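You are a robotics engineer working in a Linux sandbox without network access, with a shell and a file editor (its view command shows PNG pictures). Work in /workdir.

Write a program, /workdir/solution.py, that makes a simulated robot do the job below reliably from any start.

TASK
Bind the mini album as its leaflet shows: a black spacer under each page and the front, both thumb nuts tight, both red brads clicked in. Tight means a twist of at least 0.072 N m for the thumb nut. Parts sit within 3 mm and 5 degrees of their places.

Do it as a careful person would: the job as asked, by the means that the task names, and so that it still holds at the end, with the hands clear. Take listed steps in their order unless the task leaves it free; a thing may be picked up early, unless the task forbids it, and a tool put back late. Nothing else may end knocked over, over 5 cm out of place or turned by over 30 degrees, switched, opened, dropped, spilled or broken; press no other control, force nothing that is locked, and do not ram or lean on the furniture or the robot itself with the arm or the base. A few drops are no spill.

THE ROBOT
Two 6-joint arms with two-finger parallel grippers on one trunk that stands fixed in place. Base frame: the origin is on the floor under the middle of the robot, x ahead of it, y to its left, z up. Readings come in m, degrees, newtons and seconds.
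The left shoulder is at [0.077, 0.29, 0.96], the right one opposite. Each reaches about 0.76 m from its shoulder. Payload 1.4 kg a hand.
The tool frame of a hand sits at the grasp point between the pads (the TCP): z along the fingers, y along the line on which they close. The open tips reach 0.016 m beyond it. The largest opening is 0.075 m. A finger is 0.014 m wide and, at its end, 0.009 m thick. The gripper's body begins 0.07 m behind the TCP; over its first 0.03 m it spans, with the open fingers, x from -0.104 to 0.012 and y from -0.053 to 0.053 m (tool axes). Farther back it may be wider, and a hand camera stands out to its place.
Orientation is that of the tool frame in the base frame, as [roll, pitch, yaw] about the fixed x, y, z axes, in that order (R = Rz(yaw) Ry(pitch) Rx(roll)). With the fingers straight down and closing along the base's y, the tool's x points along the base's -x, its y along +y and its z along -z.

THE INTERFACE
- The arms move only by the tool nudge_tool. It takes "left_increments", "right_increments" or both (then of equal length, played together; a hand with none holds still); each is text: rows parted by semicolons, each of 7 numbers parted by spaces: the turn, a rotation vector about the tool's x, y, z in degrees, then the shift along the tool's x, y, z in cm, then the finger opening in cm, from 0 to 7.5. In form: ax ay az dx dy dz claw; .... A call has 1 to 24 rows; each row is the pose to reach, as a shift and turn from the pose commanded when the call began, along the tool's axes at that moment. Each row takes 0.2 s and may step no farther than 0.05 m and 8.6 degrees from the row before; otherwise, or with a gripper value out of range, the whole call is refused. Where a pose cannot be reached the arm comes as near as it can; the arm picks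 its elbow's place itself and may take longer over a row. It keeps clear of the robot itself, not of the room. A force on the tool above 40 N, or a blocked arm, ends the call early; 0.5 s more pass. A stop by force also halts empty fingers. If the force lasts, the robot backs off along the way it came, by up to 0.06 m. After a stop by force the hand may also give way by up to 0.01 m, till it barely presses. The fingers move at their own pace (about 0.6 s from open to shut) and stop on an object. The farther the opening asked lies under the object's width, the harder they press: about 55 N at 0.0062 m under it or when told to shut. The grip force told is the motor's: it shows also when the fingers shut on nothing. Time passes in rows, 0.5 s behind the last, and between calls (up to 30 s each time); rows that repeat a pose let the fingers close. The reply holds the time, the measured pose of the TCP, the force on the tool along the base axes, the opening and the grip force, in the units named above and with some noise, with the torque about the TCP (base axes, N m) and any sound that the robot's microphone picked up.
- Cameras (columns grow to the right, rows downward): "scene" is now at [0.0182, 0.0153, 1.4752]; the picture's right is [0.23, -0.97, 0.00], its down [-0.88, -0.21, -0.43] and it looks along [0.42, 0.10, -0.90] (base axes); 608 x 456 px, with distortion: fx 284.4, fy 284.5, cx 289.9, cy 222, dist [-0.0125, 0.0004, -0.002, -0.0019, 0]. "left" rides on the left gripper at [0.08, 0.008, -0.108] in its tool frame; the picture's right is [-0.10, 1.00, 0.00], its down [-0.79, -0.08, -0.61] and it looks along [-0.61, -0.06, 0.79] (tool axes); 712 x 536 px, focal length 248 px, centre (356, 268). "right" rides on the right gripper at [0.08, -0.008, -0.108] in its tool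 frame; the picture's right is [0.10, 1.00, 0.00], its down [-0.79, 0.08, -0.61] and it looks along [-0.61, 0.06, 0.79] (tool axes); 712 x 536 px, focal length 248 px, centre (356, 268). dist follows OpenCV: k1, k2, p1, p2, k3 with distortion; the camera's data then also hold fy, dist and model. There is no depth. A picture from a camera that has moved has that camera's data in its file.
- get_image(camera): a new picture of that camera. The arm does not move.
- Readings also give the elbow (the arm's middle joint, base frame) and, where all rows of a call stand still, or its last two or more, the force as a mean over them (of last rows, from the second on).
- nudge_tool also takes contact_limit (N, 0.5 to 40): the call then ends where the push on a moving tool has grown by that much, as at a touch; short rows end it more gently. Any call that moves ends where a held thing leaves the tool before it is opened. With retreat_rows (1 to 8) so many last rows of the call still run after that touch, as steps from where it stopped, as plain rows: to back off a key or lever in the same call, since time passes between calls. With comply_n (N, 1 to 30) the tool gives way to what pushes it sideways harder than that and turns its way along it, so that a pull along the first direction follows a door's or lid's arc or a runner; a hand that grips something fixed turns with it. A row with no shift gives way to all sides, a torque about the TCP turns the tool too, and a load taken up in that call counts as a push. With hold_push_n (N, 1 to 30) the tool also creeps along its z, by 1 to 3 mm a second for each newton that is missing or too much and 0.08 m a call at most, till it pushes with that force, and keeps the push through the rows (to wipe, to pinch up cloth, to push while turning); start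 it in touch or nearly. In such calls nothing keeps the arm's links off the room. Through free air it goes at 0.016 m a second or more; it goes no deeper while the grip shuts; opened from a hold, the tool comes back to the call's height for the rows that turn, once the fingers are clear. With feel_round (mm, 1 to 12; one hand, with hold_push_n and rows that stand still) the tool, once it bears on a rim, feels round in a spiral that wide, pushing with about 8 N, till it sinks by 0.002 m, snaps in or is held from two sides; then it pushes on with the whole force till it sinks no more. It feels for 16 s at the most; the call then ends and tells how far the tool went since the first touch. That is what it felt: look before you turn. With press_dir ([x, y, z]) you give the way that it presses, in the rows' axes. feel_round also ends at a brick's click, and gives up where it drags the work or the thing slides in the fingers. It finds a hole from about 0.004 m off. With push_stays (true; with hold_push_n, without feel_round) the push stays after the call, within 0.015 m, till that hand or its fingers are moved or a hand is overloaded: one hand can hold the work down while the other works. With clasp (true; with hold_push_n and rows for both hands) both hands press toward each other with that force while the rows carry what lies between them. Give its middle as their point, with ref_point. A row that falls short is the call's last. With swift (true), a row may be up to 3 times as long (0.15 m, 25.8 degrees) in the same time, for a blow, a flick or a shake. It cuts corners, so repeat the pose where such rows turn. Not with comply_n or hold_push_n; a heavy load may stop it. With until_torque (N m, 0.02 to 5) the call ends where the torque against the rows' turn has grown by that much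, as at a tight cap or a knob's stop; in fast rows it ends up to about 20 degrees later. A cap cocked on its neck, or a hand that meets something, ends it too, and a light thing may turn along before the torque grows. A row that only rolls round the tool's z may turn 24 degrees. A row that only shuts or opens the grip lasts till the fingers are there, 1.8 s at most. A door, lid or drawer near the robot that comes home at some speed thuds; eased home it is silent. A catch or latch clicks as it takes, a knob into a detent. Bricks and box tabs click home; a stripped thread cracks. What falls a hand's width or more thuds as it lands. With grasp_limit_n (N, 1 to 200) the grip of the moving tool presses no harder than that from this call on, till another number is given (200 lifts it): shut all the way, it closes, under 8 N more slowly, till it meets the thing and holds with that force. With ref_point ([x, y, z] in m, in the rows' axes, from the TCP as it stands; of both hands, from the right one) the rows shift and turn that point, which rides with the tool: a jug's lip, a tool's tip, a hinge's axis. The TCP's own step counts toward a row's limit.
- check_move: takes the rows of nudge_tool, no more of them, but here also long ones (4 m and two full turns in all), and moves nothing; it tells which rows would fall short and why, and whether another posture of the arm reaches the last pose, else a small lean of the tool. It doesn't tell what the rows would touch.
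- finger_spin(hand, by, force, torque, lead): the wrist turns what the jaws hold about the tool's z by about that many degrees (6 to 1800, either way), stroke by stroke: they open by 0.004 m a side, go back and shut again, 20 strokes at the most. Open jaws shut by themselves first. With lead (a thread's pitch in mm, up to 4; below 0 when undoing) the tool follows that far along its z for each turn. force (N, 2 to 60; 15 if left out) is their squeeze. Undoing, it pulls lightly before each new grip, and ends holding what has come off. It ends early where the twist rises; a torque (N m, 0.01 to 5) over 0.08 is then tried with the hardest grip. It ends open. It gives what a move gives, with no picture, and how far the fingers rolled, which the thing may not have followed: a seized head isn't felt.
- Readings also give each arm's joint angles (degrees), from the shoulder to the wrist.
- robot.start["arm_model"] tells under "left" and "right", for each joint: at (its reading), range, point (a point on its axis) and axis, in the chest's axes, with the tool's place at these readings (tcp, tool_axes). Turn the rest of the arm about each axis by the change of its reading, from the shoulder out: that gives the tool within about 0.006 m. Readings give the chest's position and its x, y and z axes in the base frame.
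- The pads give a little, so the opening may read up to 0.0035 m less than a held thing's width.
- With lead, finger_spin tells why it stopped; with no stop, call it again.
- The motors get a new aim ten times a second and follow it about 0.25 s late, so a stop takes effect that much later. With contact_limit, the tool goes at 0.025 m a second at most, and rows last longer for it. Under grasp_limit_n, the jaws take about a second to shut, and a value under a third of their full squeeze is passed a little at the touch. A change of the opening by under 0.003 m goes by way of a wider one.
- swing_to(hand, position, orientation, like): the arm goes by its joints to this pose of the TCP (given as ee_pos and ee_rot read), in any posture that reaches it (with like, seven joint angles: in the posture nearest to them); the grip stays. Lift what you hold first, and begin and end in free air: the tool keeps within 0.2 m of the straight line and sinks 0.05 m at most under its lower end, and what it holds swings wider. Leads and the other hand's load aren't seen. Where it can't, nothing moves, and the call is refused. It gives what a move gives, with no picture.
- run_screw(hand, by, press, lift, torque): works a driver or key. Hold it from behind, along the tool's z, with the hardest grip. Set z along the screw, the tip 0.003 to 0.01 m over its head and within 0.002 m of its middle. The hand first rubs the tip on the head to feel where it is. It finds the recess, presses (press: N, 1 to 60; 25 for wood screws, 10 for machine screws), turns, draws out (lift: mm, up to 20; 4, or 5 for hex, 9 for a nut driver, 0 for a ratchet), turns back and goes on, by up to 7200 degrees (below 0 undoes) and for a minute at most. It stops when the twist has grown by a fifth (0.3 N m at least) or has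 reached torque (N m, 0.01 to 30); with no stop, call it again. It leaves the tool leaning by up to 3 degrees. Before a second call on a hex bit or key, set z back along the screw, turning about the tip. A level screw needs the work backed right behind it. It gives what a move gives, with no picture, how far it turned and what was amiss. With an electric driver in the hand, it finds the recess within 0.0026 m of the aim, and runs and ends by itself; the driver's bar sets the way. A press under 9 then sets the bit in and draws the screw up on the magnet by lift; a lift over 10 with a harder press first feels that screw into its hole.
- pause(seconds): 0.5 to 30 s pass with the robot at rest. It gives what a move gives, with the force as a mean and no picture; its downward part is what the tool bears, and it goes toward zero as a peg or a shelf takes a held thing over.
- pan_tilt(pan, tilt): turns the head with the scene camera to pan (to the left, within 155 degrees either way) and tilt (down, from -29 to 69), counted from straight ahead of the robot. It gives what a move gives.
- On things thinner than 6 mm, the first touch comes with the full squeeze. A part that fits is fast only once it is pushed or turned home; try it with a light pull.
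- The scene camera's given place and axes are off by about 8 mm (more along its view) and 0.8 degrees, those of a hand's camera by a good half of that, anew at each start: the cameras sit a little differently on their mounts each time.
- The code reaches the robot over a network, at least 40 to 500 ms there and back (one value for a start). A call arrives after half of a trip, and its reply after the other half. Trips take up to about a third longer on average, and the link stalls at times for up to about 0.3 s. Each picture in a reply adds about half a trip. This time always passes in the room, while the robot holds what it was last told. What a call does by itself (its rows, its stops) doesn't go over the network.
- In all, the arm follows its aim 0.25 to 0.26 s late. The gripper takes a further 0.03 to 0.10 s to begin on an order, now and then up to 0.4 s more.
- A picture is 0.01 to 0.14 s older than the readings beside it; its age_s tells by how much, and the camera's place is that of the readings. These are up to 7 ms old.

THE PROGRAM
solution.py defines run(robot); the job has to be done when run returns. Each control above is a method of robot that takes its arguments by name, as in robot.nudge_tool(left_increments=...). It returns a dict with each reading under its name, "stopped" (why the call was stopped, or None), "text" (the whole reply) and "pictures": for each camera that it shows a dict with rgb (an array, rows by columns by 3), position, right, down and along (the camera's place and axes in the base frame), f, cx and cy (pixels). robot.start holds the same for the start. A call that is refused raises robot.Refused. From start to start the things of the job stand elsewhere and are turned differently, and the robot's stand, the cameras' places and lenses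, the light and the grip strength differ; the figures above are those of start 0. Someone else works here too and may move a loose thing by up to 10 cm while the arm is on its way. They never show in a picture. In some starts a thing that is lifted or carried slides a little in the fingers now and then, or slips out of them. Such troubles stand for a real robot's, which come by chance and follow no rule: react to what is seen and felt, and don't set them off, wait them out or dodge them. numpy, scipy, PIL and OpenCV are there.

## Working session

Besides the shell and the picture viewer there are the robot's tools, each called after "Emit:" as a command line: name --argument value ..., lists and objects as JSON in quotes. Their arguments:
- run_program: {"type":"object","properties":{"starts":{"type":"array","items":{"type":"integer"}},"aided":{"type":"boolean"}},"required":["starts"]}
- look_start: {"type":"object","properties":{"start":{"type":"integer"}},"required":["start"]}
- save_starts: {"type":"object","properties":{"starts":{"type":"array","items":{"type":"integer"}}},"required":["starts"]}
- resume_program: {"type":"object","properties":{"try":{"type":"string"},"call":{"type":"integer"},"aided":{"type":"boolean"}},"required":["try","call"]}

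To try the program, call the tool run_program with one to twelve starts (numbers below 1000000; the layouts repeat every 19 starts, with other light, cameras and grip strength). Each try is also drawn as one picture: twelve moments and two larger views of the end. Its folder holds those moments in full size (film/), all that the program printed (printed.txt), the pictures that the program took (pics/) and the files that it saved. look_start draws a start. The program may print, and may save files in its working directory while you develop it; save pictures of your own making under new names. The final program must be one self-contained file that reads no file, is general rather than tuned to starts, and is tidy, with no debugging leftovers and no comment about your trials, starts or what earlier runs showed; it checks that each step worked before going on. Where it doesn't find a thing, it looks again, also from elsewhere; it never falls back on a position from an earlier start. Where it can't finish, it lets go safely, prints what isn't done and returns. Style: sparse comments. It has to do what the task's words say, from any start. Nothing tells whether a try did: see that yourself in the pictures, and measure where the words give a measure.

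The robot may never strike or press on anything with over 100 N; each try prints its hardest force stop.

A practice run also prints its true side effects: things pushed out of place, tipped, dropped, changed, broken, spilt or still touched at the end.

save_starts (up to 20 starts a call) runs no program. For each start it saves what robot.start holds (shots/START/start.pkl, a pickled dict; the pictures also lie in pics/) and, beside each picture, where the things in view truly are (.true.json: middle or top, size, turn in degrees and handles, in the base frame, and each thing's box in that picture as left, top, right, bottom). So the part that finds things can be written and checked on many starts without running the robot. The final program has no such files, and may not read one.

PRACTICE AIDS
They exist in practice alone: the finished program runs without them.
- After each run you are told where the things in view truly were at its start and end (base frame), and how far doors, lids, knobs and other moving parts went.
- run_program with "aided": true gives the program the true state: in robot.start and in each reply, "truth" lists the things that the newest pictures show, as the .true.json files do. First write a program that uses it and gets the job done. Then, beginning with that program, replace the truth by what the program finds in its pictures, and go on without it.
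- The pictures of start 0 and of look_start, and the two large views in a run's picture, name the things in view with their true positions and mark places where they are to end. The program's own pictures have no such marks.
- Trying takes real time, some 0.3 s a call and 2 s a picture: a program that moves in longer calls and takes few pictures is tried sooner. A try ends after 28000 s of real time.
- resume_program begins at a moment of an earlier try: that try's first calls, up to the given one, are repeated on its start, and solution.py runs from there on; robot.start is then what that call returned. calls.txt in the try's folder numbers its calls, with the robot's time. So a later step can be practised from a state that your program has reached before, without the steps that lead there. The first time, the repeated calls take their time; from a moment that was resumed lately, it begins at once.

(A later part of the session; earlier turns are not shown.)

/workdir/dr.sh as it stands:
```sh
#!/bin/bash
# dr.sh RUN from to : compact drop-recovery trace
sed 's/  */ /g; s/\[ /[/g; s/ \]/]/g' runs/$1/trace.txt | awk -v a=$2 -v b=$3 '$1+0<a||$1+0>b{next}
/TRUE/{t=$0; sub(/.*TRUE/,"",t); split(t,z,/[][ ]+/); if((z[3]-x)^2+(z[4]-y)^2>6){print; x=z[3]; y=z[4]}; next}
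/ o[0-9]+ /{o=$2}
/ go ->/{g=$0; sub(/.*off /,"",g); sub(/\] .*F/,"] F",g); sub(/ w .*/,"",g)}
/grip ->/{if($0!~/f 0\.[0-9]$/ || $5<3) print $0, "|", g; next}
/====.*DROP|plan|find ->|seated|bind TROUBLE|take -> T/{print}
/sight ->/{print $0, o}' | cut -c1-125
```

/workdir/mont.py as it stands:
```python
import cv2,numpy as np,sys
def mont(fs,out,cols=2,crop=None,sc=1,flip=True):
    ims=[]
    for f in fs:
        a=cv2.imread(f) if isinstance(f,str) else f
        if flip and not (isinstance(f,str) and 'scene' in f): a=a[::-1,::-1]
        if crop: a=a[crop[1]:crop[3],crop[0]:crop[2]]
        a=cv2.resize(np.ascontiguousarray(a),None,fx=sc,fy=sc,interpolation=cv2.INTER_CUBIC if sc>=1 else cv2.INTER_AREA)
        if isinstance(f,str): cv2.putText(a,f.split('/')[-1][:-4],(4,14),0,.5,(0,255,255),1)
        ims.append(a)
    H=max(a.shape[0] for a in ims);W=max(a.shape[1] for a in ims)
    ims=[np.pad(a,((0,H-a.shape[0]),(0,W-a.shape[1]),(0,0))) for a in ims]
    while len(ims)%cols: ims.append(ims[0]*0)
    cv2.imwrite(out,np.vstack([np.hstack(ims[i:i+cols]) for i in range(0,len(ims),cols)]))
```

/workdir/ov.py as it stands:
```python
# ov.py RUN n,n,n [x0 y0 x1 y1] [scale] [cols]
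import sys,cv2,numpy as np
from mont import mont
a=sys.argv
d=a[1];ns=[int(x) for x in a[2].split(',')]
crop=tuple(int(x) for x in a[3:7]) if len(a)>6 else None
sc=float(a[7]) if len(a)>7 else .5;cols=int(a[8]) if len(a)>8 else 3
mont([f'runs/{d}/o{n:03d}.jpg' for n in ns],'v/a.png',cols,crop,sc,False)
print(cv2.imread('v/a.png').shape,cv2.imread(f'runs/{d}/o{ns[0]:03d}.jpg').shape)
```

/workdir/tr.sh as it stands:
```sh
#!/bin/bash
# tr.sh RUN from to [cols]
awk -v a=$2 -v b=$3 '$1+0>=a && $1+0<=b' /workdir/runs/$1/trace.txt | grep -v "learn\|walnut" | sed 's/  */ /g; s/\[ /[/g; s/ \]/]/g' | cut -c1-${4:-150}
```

Emit:
run_program --starts '[89,90,91,92,93,94]' --aided true

```text
start 89: the program ran to its end; ended at 983 s after 634 calls; force stops 0; side effects: none; picture: runs/024_start89/film.png
truly, at the start (base frame, m): spacer strip middle [0.432, 0.13, 0.76], turned 46.0 degrees; album page middle [0.29, 0.128, 0.761], turned -134.0 degrees; spacer strip middle [0.466, 0.098, 0.76], turned 46.0 degrees; album page middle [0.557, -0.209, 0.761], turned 39.0 degrees; spacer strip middle [0.5, 0.065, 0.76], turned 46.0 degrees; album page middle [0.501, -0.139, 0.761], turned 39.0 degrees; spacer strip middle [0.533, 0.032, 0.76], turned 46.0 degrees; album page middle [0.225, 0.19, 0.761], turned -134.0 degrees; spacer strip middle [0.567, 0.0, 0.76], turned 46.0 degrees; album front middle [0.319, 0.278, 0.759], turned -54.0 degrees; thumb nut middle [0.6, -0.106, 0.752], turned -142.0 degrees; berry brad middle [0.645, -0.053, 0.757], turned -129.0 degrees; thumb nut middle [0.67, -0.162, 0.752], turned -112.0 degrees; berry brad middle [0.683, -0.084, 0.757], turned -129.0 degrees; cover rest middle [0.319, 0.278, 0.751], turned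 36.0 degrees; page rest middle [0.258, 0.159, 0.751], turned -44.0 degrees
truly, at the end (base frame, m): spacer strip middle [0.392, -0.012, 0.777], turned -45.0 degrees; album page middle [0.378, -0.026, 0.767], turned -45.0 degrees; spacer strip middle [0.392, -0.012, 0.782], turned -45.0 degrees; album page middle [0.377, -0.027, 0.773], turned -45.0 degrees; spacer strip middle [0.384, -0.021, 0.778], turned -45.0 degrees; album page middle [0.501, -0.139, 0.761], turned 39.0 degrees; spacer strip middle [0.392, -0.012, 0.768], turned -45.0 degrees; album page middle [0.225, 0.19, 0.761], turned -134.0 degrees; spacer strip middle [0.392, -0.012, 0.762], turned -45.0 degrees; album front middle [0.319, 0.278, 0.759], turned -54.0 degrees; thumb nut middle [0.6, -0.106, 0.752], turned -142.0 degrees; berry brad middle [0.645, -0.053, 0.757], turned -129.0 degrees; thumb nut middle [0.67, -0.162, 0.752], turned -112.0 degrees; berry brad middle [0.683, -0.084, 0.757], turned -129.0 degrees; red gift box right lid wing middle [0.205, 0.432, 0.746], turned to 0.0 degrees (shut 90.0, open 0.0); cover rest middle [0.319, 0.278, 0.751], turned 36.0 degrees
truly, parts that move: red gift box right lid wing turns from 90 (shut) to 0 (open) degrees: 0 at the start, 0 to 0 on the way, 0 at the end; red gift box right back ear turns from 90 (shut) to 0 (open) degrees: 0 at the start, 0 to 0 on the way, 0 at the end; red gift box right inner wall turns from 90 (shut) to 0 (open) degrees: 0 at the start, 0 to 0 on the way, 0 at the end; red gift box lid turns from 90 (shut) to 0 (open) degrees: -0 at the start, -0 to -0 on the way, -0 at the end; red gift box tuck flap turns from 90 (shut) to 0 (open) degrees: -0 at the start, -0 to -0 on the way, -0 at the end
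DROP spacer 13 90
dropped
ok spacer 180
DROP blue 16 201
dropped
ok blue 272
ok spacer 323
ok red 371
SHOVE 4
DROP spacer 19 445
dropped
the spacer is not fitted
Not done: spacer, cream, spacer, green, spacer, front, nut, nut, brad, brad

start 90: the program ran to its end; ended at 1485 s after 838 calls; force stops 1, the hardest at 40 N; side effects: none; picture: runs/024_start90/film.png
truly, at the start (base frame, m): spacer strip middle [0.407, 0.134, 0.76], turned 49.0 degrees; album page middle [0.279, 0.135, 0.761], turned -137.0 degrees; spacer strip middle [0.443, 0.104, 0.76], turned 49.0 degrees; album page middle [0.577, -0.221, 0.761], turned 32.0 degrees; spacer strip middle [0.478, 0.073, 0.76], turned 49.0 degrees; album page middle [0.529, -0.144, 0.761], turned 32.0 degrees; spacer strip middle [0.514, 0.042, 0.76], turned 49.0 degrees; album page middle [0.218, 0.201, 0.761], turned -137.0 degrees; spacer strip middle [0.549, 0.011, 0.76], turned 49.0 degrees; album front middle [0.317, 0.271, 0.759], turned -51.0 degrees; thumb nut middle [0.484, -0.076, 0.752], turned -151.0 degrees; berry brad middle [0.69, -0.048, 0.757], turned -144.0 degrees; thumb nut middle [0.602, -0.07, 0.752], turned -110.0 degrees; berry brad middle [0.719, -0.088, 0.757], turned -144.0 degrees; cover rest middle [0.317, 0.271, 0.751], turned 39.0 degrees; page rest middle [0.248, 0.168, 0.751], turned -47.0 degrees
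truly, at the end (base frame, m): spacer strip middle [0.407, 0.135, 0.76], turned 49.0 degrees; album page middle [0.378, -0.027, 0.767], turned -45.0 degrees; spacer strip middle [0.443, 0.104, 0.76], turned 49.0 degrees; album page middle [0.378, -0.027, 0.773], turned -45.0 degrees; spacer strip middle [0.392, -0.012, 0.774], turned -45.0 degrees; album page middle [0.426, -0.092, 0.77], turned -13.0 degrees; spacer strip middle [0.392, -0.013, 0.768], turned -45.0 degrees; album page middle [0.218, 0.201, 0.761], turned -137.0 degrees; spacer strip middle [0.392, -0.012, 0.762], turned -45.0 degrees; album front middle [0.317, 0.271, 0.759], turned -51.0 degrees; thumb nut middle [0.484, -0.076, 0.752], turned -151.0 degrees; thumb nut middle [0.602, -0.07, 0.752], turned -110.0 degrees; red gift box right lid wing middle [0.205, 0.432, 0.746], turned to 0.0 degrees (shut 90.0, open 0.0); cover rest middle [0.317, 0.271, 0.751], turned 39.0 degrees; red gift box lid middle [0.14, 0.493, 0.746], turned to -0.0 degrees (shut 90.0, open 0.0); red gift box tuck flap middle [0.19, 0.543, 0.746], turned to -0.0 degrees (shut 90.0, open 0.0)
truly, parts that move: red gift box right lid wing turns from 90 (shut) to 0 (open) degrees: 0 at the start, 0 to 0 on the way, 0 at the end; red gift box right inner wall turns from 90 (shut) to 0 (open) degrees: 0 at the start, 0 to 0 on the way, 0 at the end; red gift box lid turns from 90 (shut) to 0 (open) degrees: -0 at the start, -0 to -0 on the way, -0 at the end; red gift box right back ear turns from 90 (shut) to 0 (open) degrees: 0 at the start, 0 to 0 on the way, 0 at the end; red gift box right outer wall turns from 90 (shut) to 0 (open) degrees: -0 at the start, -0 to -0 on the way, -0 at the end; red gift box tuck flap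 turns from 90 (shut) to 0 (open) degrees: -0 at the start, -0 to -0 on the way, -0 at the end
ok spacer 122
ok blue 165
DROP spacer 10 201
dropped
ok spacer 287
DROP red 8 313
dropped
ok red 396
SHOVE 7
ok spacer 519
DROP cream 12 542
dropped
the cream lies out of reach
the cream lies out of reach
the left arm was stopped: stopped in row 4 (left hand): the force on the tool passed its limit at 40 N (the readings are from after the stop); the commanded pose is now the measured one
the cream is not fitted
Not done: cream, spacer, green, spacer, front, nut, nut, brad, brad

start 91: the program ran to its end; ended at 650 s after 354 calls; force stops 0; side effects: none; picture: runs/024_start91/film.png
truly, at the start (base frame, m): spacer strip middle [0.407, 0.148, 0.76], turned 49.0 degrees; album page middle [0.271, 0.14, 0.761], turned -133.0 degrees; spacer strip middle [0.442, 0.117, 0.76], turned 49.0 degrees; album page middle [0.594, -0.196, 0.761], turned 41.0 degrees; spacer strip middle [0.477, 0.086, 0.76], turned 49.0 degrees; album page middle [0.534, -0.128, 0.761], turned 41.0 degrees; spacer strip middle [0.512, 0.055, 0.76], turned 49.0 degrees; album page middle [0.205, 0.202, 0.761], turned -133.0 degrees; spacer strip middle [0.548, 0.024, 0.76], turned 49.0 degrees; album front middle [0.326, 0.277, 0.759], turned -48.0 degrees; thumb nut middle [0.598, -0.027, 0.752], turned -140.0 degrees; berry brad middle [0.662, -0.107, 0.757], turned -116.0 degrees; thumb nut middle [0.616, -0.067, 0.752], turned -106.0 degrees; berry brad middle [0.707, -0.129, 0.757], turned -116.0 degrees; album back middle [0.377, -0.026, 0.778], turned -45.0 degrees; page rest middle [0.238, 0.171, 0.751], turned -43.0 degrees
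truly, at the end (base frame, m): spacer strip middle [0.407, 0.148, 0.76], turned 49.0 degrees; album page middle [0.376, -0.027, 0.767], turned -45.0 degrees; spacer strip middle [0.442, 0.117, 0.76], turned 49.0 degrees; album page middle [0.377, -0.026, 0.773], turned -45.0 degrees; spacer strip middle [0.391, -0.012, 0.774], turned -45.0 degrees; album page middle [0.377, -0.026, 0.778], turned -45.0 degrees; spacer strip middle [0.392, -0.012, 0.768], turned -45.0 degrees; album page middle [0.205, 0.202, 0.761], turned -133.0 degrees; spacer strip middle [0.391, -0.012, 0.762], turned -45.0 degrees; album front middle [0.326, 0.277, 0.759], turned -48.0 degrees; thumb nut middle [0.598, -0.027, 0.752], turned -140.0 degrees; album back middle [0.377, -0.027, 0.778], turned -45.0 degrees; spacer rest middle [0.477, 0.086, 0.751], turned -41.0 degrees; page rest middle [0.564, -0.162, 0.751], turned -49.0 degrees; page rest middle [0.238, 0.171, 0.751], turned -43.0 degrees; red gift box right lid wing middle [0.205, 0.432, 0.746], turned to 0.0 degrees (shut 90.0, open 0.0)
truly, parts that move: red gift box right lid wing turns from 90 (shut) to 0 (open) degrees: 0 at the start, 0 to 0 on the way, 0 at the end; red gift box right back ear turns from 90 (shut) to 0 (open) degrees: 0 at the start, 0 to 0 on the way, 0 at the end
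ok spacer 126
DROP blue 13 156
dropped
ok blue 242
SHOVE 4
ok spacer 393
DROP red 19 422
dropped
the right arm was stopped: stopped in row 4 (right hand): the held thing left the tool; the commanded pose is now the measured one
ok red 495
DROP spacer 19 525
dropped
ok spacer 606
ok cream 650
cap; left 8

start 92: the program ran to its end; ended at 636 s after 338 calls; force stops 0; side effects: none; picture: runs/024_start92/film.png
truly, at the start (base frame, m): spacer strip middle [0.408, 0.158, 0.76], turned 44.0 degrees; album page middle [0.274, 0.091, 0.761], turned -135.0 degrees; spacer strip middle [0.441, 0.124, 0.76], turned 44.0 degrees; album page middle [0.593, -0.202, 0.761], turned 57.0 degrees; spacer strip middle [0.473, 0.09, 0.76], turned 44.0 degrees; album page middle [0.518, -0.152, 0.761], turned 57.0 degrees; spacer strip middle [0.505, 0.056, 0.76], turned 44.0 degrees; album page middle [0.21, 0.155, 0.761], turned -135.0 degrees; spacer strip middle [0.538, 0.022, 0.76], turned 44.0 degrees; album front middle [0.324, 0.258, 0.759], turned -64.0 degrees; thumb nut middle [0.504, -0.064, 0.752], turned -137.0 degrees; berry brad middle [0.642, -0.012, 0.757], turned -149.0 degrees; thumb nut middle [0.584, -0.074, 0.752], turned -105.0 degrees; berry brad middle [0.667, -0.055, 0.757], turned -149.0 degrees; page rest middle [0.242, 0.123, 0.751], turned -45.0 degrees; album back middle [0.377, -0.026, 0.778], turned -45.0 degrees
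truly, at the end (base frame, m): spacer strip middle [0.408, 0.158, 0.76], turned 44.0 degrees; album page middle [0.377, -0.026, 0.767], turned -45.0 degrees; spacer strip middle [0.441, 0.124, 0.76], turned 44.0 degrees; album page middle [0.377, -0.026, 0.772], turned -45.0 degrees; spacer strip middle [0.392, -0.012, 0.774], turned -45.0 degrees; album page middle [0.377, -0.026, 0.778], turned -45.0 degrees; spacer strip middle [0.391, -0.012, 0.768], turned -45.0 degrees; album page middle [0.21, 0.155, 0.761], turned -135.0 degrees; spacer strip middle [0.391, -0.012, 0.762], turned -44.0 degrees; album front middle [0.324, 0.258, 0.759], turned -64.0 degrees; thumb nut middle [0.504, -0.064, 0.752], turned -137.0 degrees; berry brad middle [0.642, -0.012, 0.757], turned -149.0 degrees; thumb nut middle [0.584, -0.074, 0.752], turned -105.0 degrees; berry brad middle [0.667, -0.055, 0.757], turned -149.0 degrees; album back middle [0.377, -0.026, 0.778], turned -45.0 degrees; spacer rest middle [0.473, 0.09, 0.751], turned -46.0 degrees
truly, parts that move: red gift box right lid wing turns from 90 (shut) to 0 (open) degrees: 0 at the start, 0 to 0 on the way, 0 at the end; red gift box right back ear turns from 90 (shut) to 0 (open) degrees: 0 at the start, 0 to 0 on the way, 0 at the end
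DROP spacer 16 105
dropped
ok spacer 182
DROP blue 10 207
dropped
ok blue 305
SHOVE 9
ok spacer 404
DROP red 11 429
dropped
ok red 531
ok spacer 584
ok cream 636
cap; left 8

start 93: the program ran to its end; ended at 705 s after 432 calls; force stops 1, the hardest at 40 N; side effects: none; picture: runs/024_start93/film.png
truly, at the start (base frame, m): spacer strip middle [0.41, 0.146, 0.76], turned 39.0 degrees; album page middle [0.267, 0.075, 0.761], turned -134.0 degrees; spacer strip middle [0.439, 0.11, 0.76], turned 39.0 degrees; album page middle [0.589, -0.202, 0.761], turned 42.0 degrees; spacer strip middle [0.468, 0.073, 0.76], turned 39.0 degrees; album page middle [0.529, -0.135, 0.761], turned 42.0 degrees; spacer strip middle [0.498, 0.036, 0.76], turned 39.0 degrees; album page middle [0.202, 0.138, 0.761], turned -134.0 degrees; spacer strip middle [0.527, -0.001, 0.76], turned 39.0 degrees; album front middle [0.325, 0.256, 0.759], turned -59.0 degrees; thumb nut middle [0.619, -0.057, 0.752], turned -95.0 degrees; berry brad middle [0.651, -0.021, 0.757], turned -135.0 degrees; thumb nut middle [0.661, -0.092, 0.752], turned -146.0 degrees; berry brad middle [0.686, -0.057, 0.757], turned -135.0 degrees; album back middle [0.377, -0.026, 0.778], turned -45.0 degrees; cover rest middle [0.325, 0.256, 0.751], turned 31.0 degrees
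truly, at the end (base frame, m): spacer strip middle [0.41, 0.146, 0.76], turned 39.0 degrees; album page middle [0.377, -0.026, 0.767], turned -45.0 degrees; spacer strip middle [0.439, 0.11, 0.76], turned 39.0 degrees; album page middle [0.376, -0.025, 0.772], turned -45.0 degrees; spacer strip middle [0.391, -0.011, 0.774], turned -45.0 degrees; album page middle [0.376, -0.025, 0.778], turned -45.0 degrees; spacer strip middle [0.392, -0.012, 0.768], turned -45.0 degrees; album page middle [0.202, 0.138, 0.761], turned -134.0 degrees; spacer strip middle [0.391, -0.011, 0.762], turned -45.0 degrees; album front middle [0.325, 0.256, 0.759], turned -59.0 degrees; thumb nut middle [0.619, -0.057, 0.752], turned -95.0 degrees; berry brad middle [0.651, -0.021, 0.757], turned -135.0 degrees; berry brad middle [0.686, -0.057, 0.757], turned -135.0 degrees; album back middle [0.377, -0.026, 0.778], turned -45.0 degrees; spacer rest middle [0.468, 0.073, 0.751], turned -51.0 degrees; page rest middle [0.234, 0.107, 0.751], turned -44.0 degrees
truly, parts that move: red gift box right lid wing turns from 90 (shut) to 0 (open) degrees: 0 at the start, 0 to 0 on the way, 0 at the end; red gift box right back ear turns from 90 (shut) to 0 (open) degrees: 0 at the start, 0 to 0 on the way, 0 at the end
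ok spacer 122
SHOVE 8
DROP blue 12 195
dropped
ok blue 313
ok spacer 355
DROP red 6 390
dropped
the right arm was stopped: stopped in row 4 (right hand): the force on the tool passed its limit at 40 N (the readings are from after the stop); the commanded pose is now the measured one
the right arm was stopped: stopped in row 2 (right hand): the held thing left the tool; the commanded pose is now the measured one
ok red 570
ok spacer 612
DROP cream 14 633
dropped
ok cream 705
cap; left 8

start 94: the program ran to its end; ended at 584 s after 331 calls; force stops 0; side effects: none; picture: runs/024_start94/film.png
truly, at the start (base frame, m): spacer strip middle [0.416, 0.146, 0.76], turned 45.0 degrees; album page middle [0.276, 0.138, 0.761], turned -129.0 degrees; spacer strip middle [0.45, 0.113, 0.76], turned 45.0 degrees; album page middle [0.602, -0.198, 0.761], turned 45.0 degrees; spacer strip middle [0.483, 0.08, 0.76], turned 45.0 degrees; album page middle [0.539, -0.134, 0.761], turned 45.0 degrees; spacer strip middle [0.516, 0.047, 0.76], turned 45.0 degrees; album page middle [0.206, 0.195, 0.761], turned -129.0 degrees; spacer strip middle [0.549, 0.014, 0.76], turned 45.0 degrees; album front middle [0.361, 0.24, 0.759], turned -53.0 degrees; thumb nut middle [0.574, -0.035, 0.752], turned -139.0 degrees; berry brad middle [0.675, -0.017, 0.757], turned -109.0 degrees; thumb nut middle [0.625, -0.064, 0.752], turned -159.0 degrees; berry brad middle [0.722, -0.034, 0.757], turned -109.0 degrees; album back middle [0.377, -0.026, 0.778], turned -45.0 degrees; page rest middle [0.241, 0.166, 0.751], turned -39.0 degrees
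truly, at the end (base frame, m): spacer strip middle [0.416, 0.146, 0.76], turned 45.0 degrees; album page middle [0.377, -0.026, 0.767], turned -45.0 degrees; spacer strip middle [0.45, 0.113, 0.76], turned 45.0 degrees; album page middle [0.377, -0.026, 0.772], turned -45.0 degrees; spacer strip middle [0.391, -0.011, 0.774], turned -45.0 degrees; album page middle [0.376, -0.026, 0.778], turned -45.0 degrees; spacer strip middle [0.392, -0.012, 0.768], turned -45.0 degrees; album page middle [0.206, 0.195, 0.761], turned -129.0 degrees; spacer strip middle [0.391, -0.012, 0.762], turned -45.0 degrees; album front middle [0.361, 0.24, 0.759], turned -53.0 degrees; thumb nut middle [0.574, -0.035, 0.752], turned -139.0 degrees; berry brad middle [0.675, -0.017, 0.757], turned -109.0 degrees; thumb nut middle [0.625, -0.064, 0.752], turned -159.0 degrees; berry brad middle [0.722, -0.034, 0.757], turned -109.0 degrees; album back middle [0.377, -0.026, 0.778], turned -45.0 degrees; spacer rest middle [0.483, 0.08, 0.751], turned -45.0 degrees
truly, parts that move: red gift box right lid wing turns from 90 (shut) to 0 (open) degrees: 0 at the start, 0 to 0 on the way, 0 at the end; red gift box lid turns from 90 (shut) to 0 (open) degrees: -0 at the start, -0 to -0 on the way, -0 at the end; red gift box right inner wall turns from 90 (shut) to 0 (open) degrees: 0 at the start, 0 to 0 on the way, 0 at the end
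DROP spacer 15 94
dropped
ok spacer 174
SHOVE 8
ok blue 273
ok spacer 317
ok red 360
DROP spacer 8 380
dropped
ok spacer 479
DROP cream 14 504
dropped
ok cream 584
cap; left 8
```

```bash
cd /workdir; ./dr.sh 024_start89 370 1000 | head -70
```

```text
 371 seated -> True [0.64 0.65 0.26 0.31 -0.18 -0.21]
 382 grip -> w 3.7 f 28.2 | [0.92 0.81 0.96] F [0.3, -0.5, -0.3]
 397 TRUE back [-0. -2.8 20.] y-45 t3
 405 grip -> w 4.3 f 21.9 | [-0.67 -0.18 -1.42] F [1.8, 1.0, 1.0]
 421 TRUE back [-0. 0. 19.] y-45 t3
 421 plan -> spacer w16 cost 16 left grip [-4. 0. 13.] tilt 15
 430 sight -> True [506.8 62.3 764.9] yaw 45.8 lean 0.7 o068
 433 sight -> True [505.4 62. 764.4] yaw 45.8 lean 0.6 o069
 435 grip -> w 14.5 f 54.6 | [1.29 -0.4 0.64] F [-0.3, -0.4, 0.6]
 435 take -> True
 445 grip -> w 0.0 f 42.8 | [0.08 0.75 -0.85] F [3.8, -5.3, -0.3]
 445 ==== DROP spacer 19
 445 bind TROUBLE dropped
 480 find -> None
 509 find -> None
 539 find -> None
 568 find -> None
 586 find -> [435.8 129.4 766.5] yaw 46.0 lean 0.0
 586 plan -> spacer w16 cost 9 left grip [-4. 0. 13.] tilt 15
 590 sight -> True [437.9 128.8 763.] yaw 45.7 lean 0.6 o112
 592 sight -> True [436.7 128.7 763.9] yaw 45.7 lean 0.6 o113
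 598 grip -> w 14.6 f 55.5 | [1.27 -0.57 0.11] F [2.1, -1.7, -1.0]
 598 take -> True
 616 plan -> spacer w16 cost 15 left grip [-4. 0. 13.] tilt 15
 626 sight -> True [505.6 61.5 764.2] yaw 45.6 lean 0.5 o116
 628 sight -> True [504.7 61.3 764.3] yaw 45.5 lean 0.3 o117
 632 grip -> w 14.6 f 55.0 | [-0.04 -0.11 0.71] F [8.4, -5.8, -1.4]
 632 take -> True
 687 seated -> False [-0.95 0.41 6.99 -2.61 1.24 -0.04]
 687 plan -> spacer w16 cost 7 left grip [-4. 0. 13.] tilt 15
 689 sight -> True [473.3 94.6 765.5] yaw -134.0 lean 1.4 o131
 689 plan -> spacer w16 cost 7 left grip [4. -0. 13.] tilt 15
 696 sight -> True [471.9 96.2 763.6] yaw -134.3 lean 0.6 o132
 698 sight -> True [471.2 95.5 764.2] yaw -134.3 lean 0.6 o133
 702 grip -> w 14.4 f 55.1 | [1.03 -0.73 0.7] F [0.3, -0.5, -1.3]
 702 take -> True
 766 seated -> False [0.97 -0.1 10.94 1.22 -0.4 -0.1]
 766 plan -> spacer w16 cost 7 left grip [4. -0. 13.] tilt 15
 768 sight -> True [397.2 -14. 792.8] yaw 134.2 lean 5.8 o149
 771 sight -> True [398.1 -16.3 789.2] yaw 134.3 lean 6.4 o150
 775 grip -> w 14.5 f 55.4 | [-0.93 -0.54 -0.56] F [-1.3, 1.0, 0.8]
 775 take -> True
 796 seated -> False [1.98 0.35 11.41 0.77 0.56 0.]
 796 plan -> spacer w16 cost 6 left grip [4. -0. 13.] tilt 15
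 798 sight -> True [397.6 -15.3 792.] yaw 134.1 lean 6.4 o158
 800 sight -> True [398.2 -16.4 788.9] yaw 134.5 lean 7.2 o159
 804 grip -> w 14.9 f 55.0 | [-0.39 0.2 -0.95] F [7.6, -6.1, -0.8]
 804 take -> True
 826 seated -> False [1.15 -0.1 11.55 3.52 -0.85 -0.15]
 826 plan -> spacer w16 cost 7 left grip [4. -0. 13.] tilt 15
 827 sight -> True [397.8 -13.9 793.6] yaw 133.9 lean 4.5 o167
 830 sight -> True [396.8 -13.1 794.1] yaw 133.8 lean 5.4 o168
 833 grip -> w 0.2 f 42.1 | [-1.16 0.93 0.82] F [3.6, -2.5, -0.2]
 834 plan -> spacer w16 cost 7 left grip [4. -0. 13.] tilt 15
 835 sight -> True [396.9 -13.6 795.8] yaw 133.7 lean 5.8 o169
 838 sight -> True [397. -12.8 795.1] yaw 133.8 lean 5.5 o170
 843 grip -> w 0.0 f 42.4 | [-0.67 0.86 -0.7] F [-0.5, 2.1, 0.2]
 844 plan -> spacer w16 cost 7 left grip [4. -0. 13.] tilt 15
 846 sight -> True [397.6 -12.4 795.6] yaw 133.7 lean 4.4 o171
 848 sight -> True [396.6 -12.6 793.6] yaw 133.6 lean 5.1 o172
 850 grip -> w 0.3 f 42.3 | [-1.2 0. -0.07] F [4.1, -5.0, -0.3]
 852 plan -> spacer w16 cost 7 left grip [4. -0. 13.] tilt 15
 853 sight -> True [396.5 -13.2 796.1] yaw 133.6 lean 4.4 o173
 855 sight -> True [396.3 -13.2 794.1] yaw 133.8 lean 4.0 o174
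 858 grip -> w 0.0 f 42.2 | [-0.49 -0.79 -0.98] F [-0.1, -1.1, -0.6]
 859 plan -> spacer w16 cost 7 left grip [4. -0. 13.] tilt 15
 860 sight -> True [397. -12.9 795.] yaw 133.9 lean 5.5 o175
 863 sight -> True [396.5 -12.7 793.5] yaw 133.8 lean 6.0 o176
 867 grip -> w 0.0 f 42.2 | [0.2 0.16 -1.05] F [0.0, -0.6, 2.0]
 868 plan -> spacer w16 cost 7 left grip [4. -0. 13.] tilt 15
```

```bash
cd /workdir; for s in 89 90 91 92 93 94; do echo S$s; grep "SHOVE\|==== back\|SHIFT\|TRUE " runs/024_start$s/trace.txt | sed 's/  */ /g' | awk '/TRUE /{t=$0; next} {print substr($0,1,90), "|", t}' | cut -c1-170 | awk '/SHOVE/{c=0;on=1} on&&c++<7'; done
```

```text
S89
 371 ==== SHOVE 4.094525196620435 291.7732062498859 |  371 TRUE back [ 0.7 0.7 18. ] y-45 t0
 371 shift_back ==== SHIFT |  371 TRUE back [ 0.7 0.7 18. ] y-45 t0
 397 find_back -> ==== back [ 0.46 -3.17 1.81 -2.34 -0.73 -0.25] |  397 TRUE back [-0. -2.8 20. ] y-45 t3
 397 shift_back ==== SHIFT |  397 TRUE back [-0. -2.8 20. ] y-45 t3
 421 find_back -> ==== back [-0.36 -1.92 2.76 -2.52 -0.2 -0.23] |  421 TRUE back [-0. 0. 19.] y-45 t3
 616 find_back -> ==== back [-0.06 -0.92 2.07 -1.21 -0.97 -0.09] |  616 TRUE back [-0. 0. 19.] y-45 t3
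S90
 396 ==== SHOVE 7.3431910772002045 311.2719758423598 |  396 TRUE back [ 0.7 -0.7 18. ] y-45 t0
 396 shift_back ==== SHIFT |  396 TRUE back [ 0.7 -0.7 18. ] y-45 t0
 429 find_back -> ==== back [ 4.96 -5.15 3.09 -2.9 -2.12 -0.41] |  429 TRUE back [ 4.2 -4.2 21. ] y-46 t3
 429 shift_back ==== SHIFT |  429 TRUE back [ 4.2 -4.2 21. ] y-46 t3
 454 find_back -> ==== back [ 0.57 1.03 1.47 1.83 -0.11 -0.47] |  454 TRUE back [-0. 0. 19.] y-46 t3
S91
 248 ==== SHOVE 4.417830693840379 120.10770146407634 |  242 TRUE back [-0.7 0.7 18. ] y-45 t0
 248 shift_back ==== SHIFT |  242 TRUE back [-0.7 0.7 18. ] y-45 t0
 273 find_back -> ==== back [ 0.2 4.54 1.75 3.06 -0.94 0.52] |  273 TRUE back [-0.7 3.5 20. ] y-44 t3
 273 shift_back ==== SHIFT |  273 TRUE back [-0.7 3.5 20. ] y-44 t3
 297 find_back -> ==== back [ 0.77 2.81 1.84 2.77 -0.98 -0.03] |  297 TRUE back [-0. 1.4 20. ] y-45 t3
 297 shift_back ==== SHIFT |  297 TRUE back [-0. 1.4 20. ] y-45 t3
 320 find_back -> ==== back [ 2.84 0.95 2.5 -0.18 -2.01 1.18] |  320 TRUE back [ 2.1 0.7 20. ] y-44 t2
S92
 305 ==== SHOVE 8.96553412684792 288.46106629822765 |  305 TRUE back [ 0.7 -0.7 18. ] y-45 t0
 305 shift_back ==== SHIFT |  305 TRUE back [ 0.7 -0.7 18. ] y-45 t0
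 333 find_back -> ==== back [ 4.65 -7. 3.44 -0.59 -0.83 4.44] |  333 TRUE back [ 4.2 -7.1 21. ] y-40 t0
 333 shift_back ==== SHIFT |  333 TRUE back [ 4.2 -7.1 21. ] y-40 t0
 360 find_back -> ==== back [ 0.45 1.3 2.06 2.25 -0.91 -0.15] |  360 TRUE back [ 0.7 0.7 20. ] y-45 t3
 460 find_back -> ==== back None |  460 TRUE back [ 0.7 -0.7 18. ] y-45 t0
 460 find_back -> ==== back None |  460 TRUE back [ 0.7 -0.7 18. ] y-45 t0
S93
 122 ==== SHOVE 7.884538968478041 140.82733813141715 |  122 TRUE back [-0. 0. 18.] y-45 t0
 122 shift_back ==== SHIFT |  122 TRUE back [-0. 0. 18.] y-45 t0
 146 find_back -> ==== back [-5.73 7. 3.88 0.69 -0.48 1.09] |  146 TRUE back [-5.7 7.1 21. ] y-44 t0
 146 shift_back ==== SHIFT |  146 TRUE back [-5.7 7.1 21. ] y-44 t0
 171 find_back -> ==== back [ 0.35 1.43 1.78 3.02 -0.28 -0.42] |  171 TRUE back [ 0.7 0.7 20. ] y-45 t3
 237 find_back -> ==== back [ 0.24 3.37 1.4 3.61 -0.54 -0.36] |  237 TRUE back [ 0.7 2.1 20. ] y-45 t3
 237 shift_back ==== SHIFT |  237 TRUE back [ 0.7 2.1 20. ] y-45 t3
S94
 174 ==== SHOVE 8.445146685407998 191.08638554789354 |  174 TRUE back [ 0.7 -0.7 18. ] y-45 t0
 174 shift_back ==== SHIFT |  174 TRUE back [ 0.7 -0.7 18. ] y-45 t0
 202 find_back -> ==== back [-7.57 -0.72 3.34 -1.75 1.42 -1.3 ] |  202 TRUE back [-7.1 0. 21. ] y-46 t3
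 202 shift_back ==== SHIFT |  202 TRUE back [-7.1 0. 21. ] y-46 t3
 225 find_back -> ==== back [ 0.84 0.77 3.59 0.83 -0.05 0.39] |  225 TRUE back [ 1.4 1.4 21. ] y-45 t0
 426 find_back -> ==== back [-0.43 -1.7 0.42 -0.27 0.59 0.16] |  426 TRUE back [-0. 0. 18.] y-45 t0
 540 find_back -> ==== back [-0.93 -0.29 1.55 0.72 0.19 -0.5 ] |  540 TRUE back [-0. 0. 18.] y-45 t0
```

```bash
cd /workdir; ./tr.sh 024_start89 444 482 140 | head -30; python3 ov.py 024_start89 70,71,72 0 0 1024 842 .5 3
```

```text
 444 grip -> w 27.5 f 0.0
 445 grip -> w 0.0 f 42.8
 445 ==== DROP spacer 19
 445 bind TROUBLE dropped
 445 recover spacer
 446 go -> [385. -23. 844.] x1 off [-0.95 -1.1 0.56] [0.21 0.08 -0.17] F [-3.1, 5.8, -1.3] w 0.0
 446 recover -> None
 446 find spacer
 447 go -> [384. -24. 874.] x1 off [0.1 -0.53 0.2] [-0.07 0.07 -0.09] F [-3.9, 5.5, -1.7] w 0.0
 451 go -> [262. 363. 1001.] x1 off [-4.09 -1.57 -2.19] [-0.2 -0.3 0.16] F [-1.5, -1.0, -1.4] w 0.0
 454 go -> [319. -84. 910.] x1 off [0.06 -0.08 -0.55] [-0.09 0.78 -0.48] F [-1.5, -1.9, -0.7] w 75.2
 454 TRUE back [-0. 0. 19.] y-45 t3
 454 TRUE back [-0. 0. 19.] y-45 t3
 457 o070 black 0.31 252 [-0.95 -2.06 -0.86 -0.01 0. -1.07] (4 fits)
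 457 o071 black 0.5 172 [0.37 -3.03 0.68 0.01 0.01 1.89] (4 fits)
 457 go -> [249. -378. 1003.] x1 off [1.94 -0.87 2.71] [-0.15 -1.47 0.44] F [-2.6, 1.9, -2.1] w 75.2
 462 o072 black 0.31 78 [-9.96 -1.9 0.07 -0. -0. 0.2] (4 fits)
 462 go -> [498. -159. 910.] x1 off [-0.02 0.13 -4.8] [0.22 0.94 -0.83] F [-2.1, -1.3, 0.7] w 75.2
 462 TRUE back [-0. 0. 19.] y-45 t3
 465 o073 black 0.31 111 [4.31 1.68 -0.61 -0.01 -0.01 1.67] (4 fits)
 465 go -> [315. -246. 910.] x1 off [3.72 -3.46 1.14] [0.05 -1.13 0.55] F [1.6, -0.4, -0.1] w 75.2
 465 TRUE back [-0. 0. 19.] y-45 t3
 467 o074 black 0.49 213 [2.88 -3.75 -0.57 0.06 0.01 -1.2] (4 fits)
 467 go -> [249. -378. 1003.] x1 off [-1.79 0.6 2.57] [-0.3 0.2 0.31] F [0.0, -0.2, 0.0] w 75.2
 470 go -> [405. 112. 910.] x1 off [0.47 3.09 -2.44] [0.35 0.38 0.5] F [0.0, 0.4, 0.7] w 75.2
 470 TRUE back [-0. 0. 19.] y-45 t3
 473 o075 black 0.5 153 [-1.56 -3.72 -0.14 -0.06 0.01 1.04] (4 fits)
 473 go -> [262. 136. 910.] x1 off [0.73 -1.11 2.39] [-0.65 -0.16 -0.33] F [1.6, -0.6, -0.3] w 75.2
 473 TRUE back [-0. 0. 19.] y-45 t3
 475 o076 black 0.32 73 [-1.83 0.24 0.43 0. 0. 0.72] (4 fits)
(421, 1536, 3) (842, 1024, 3)
```

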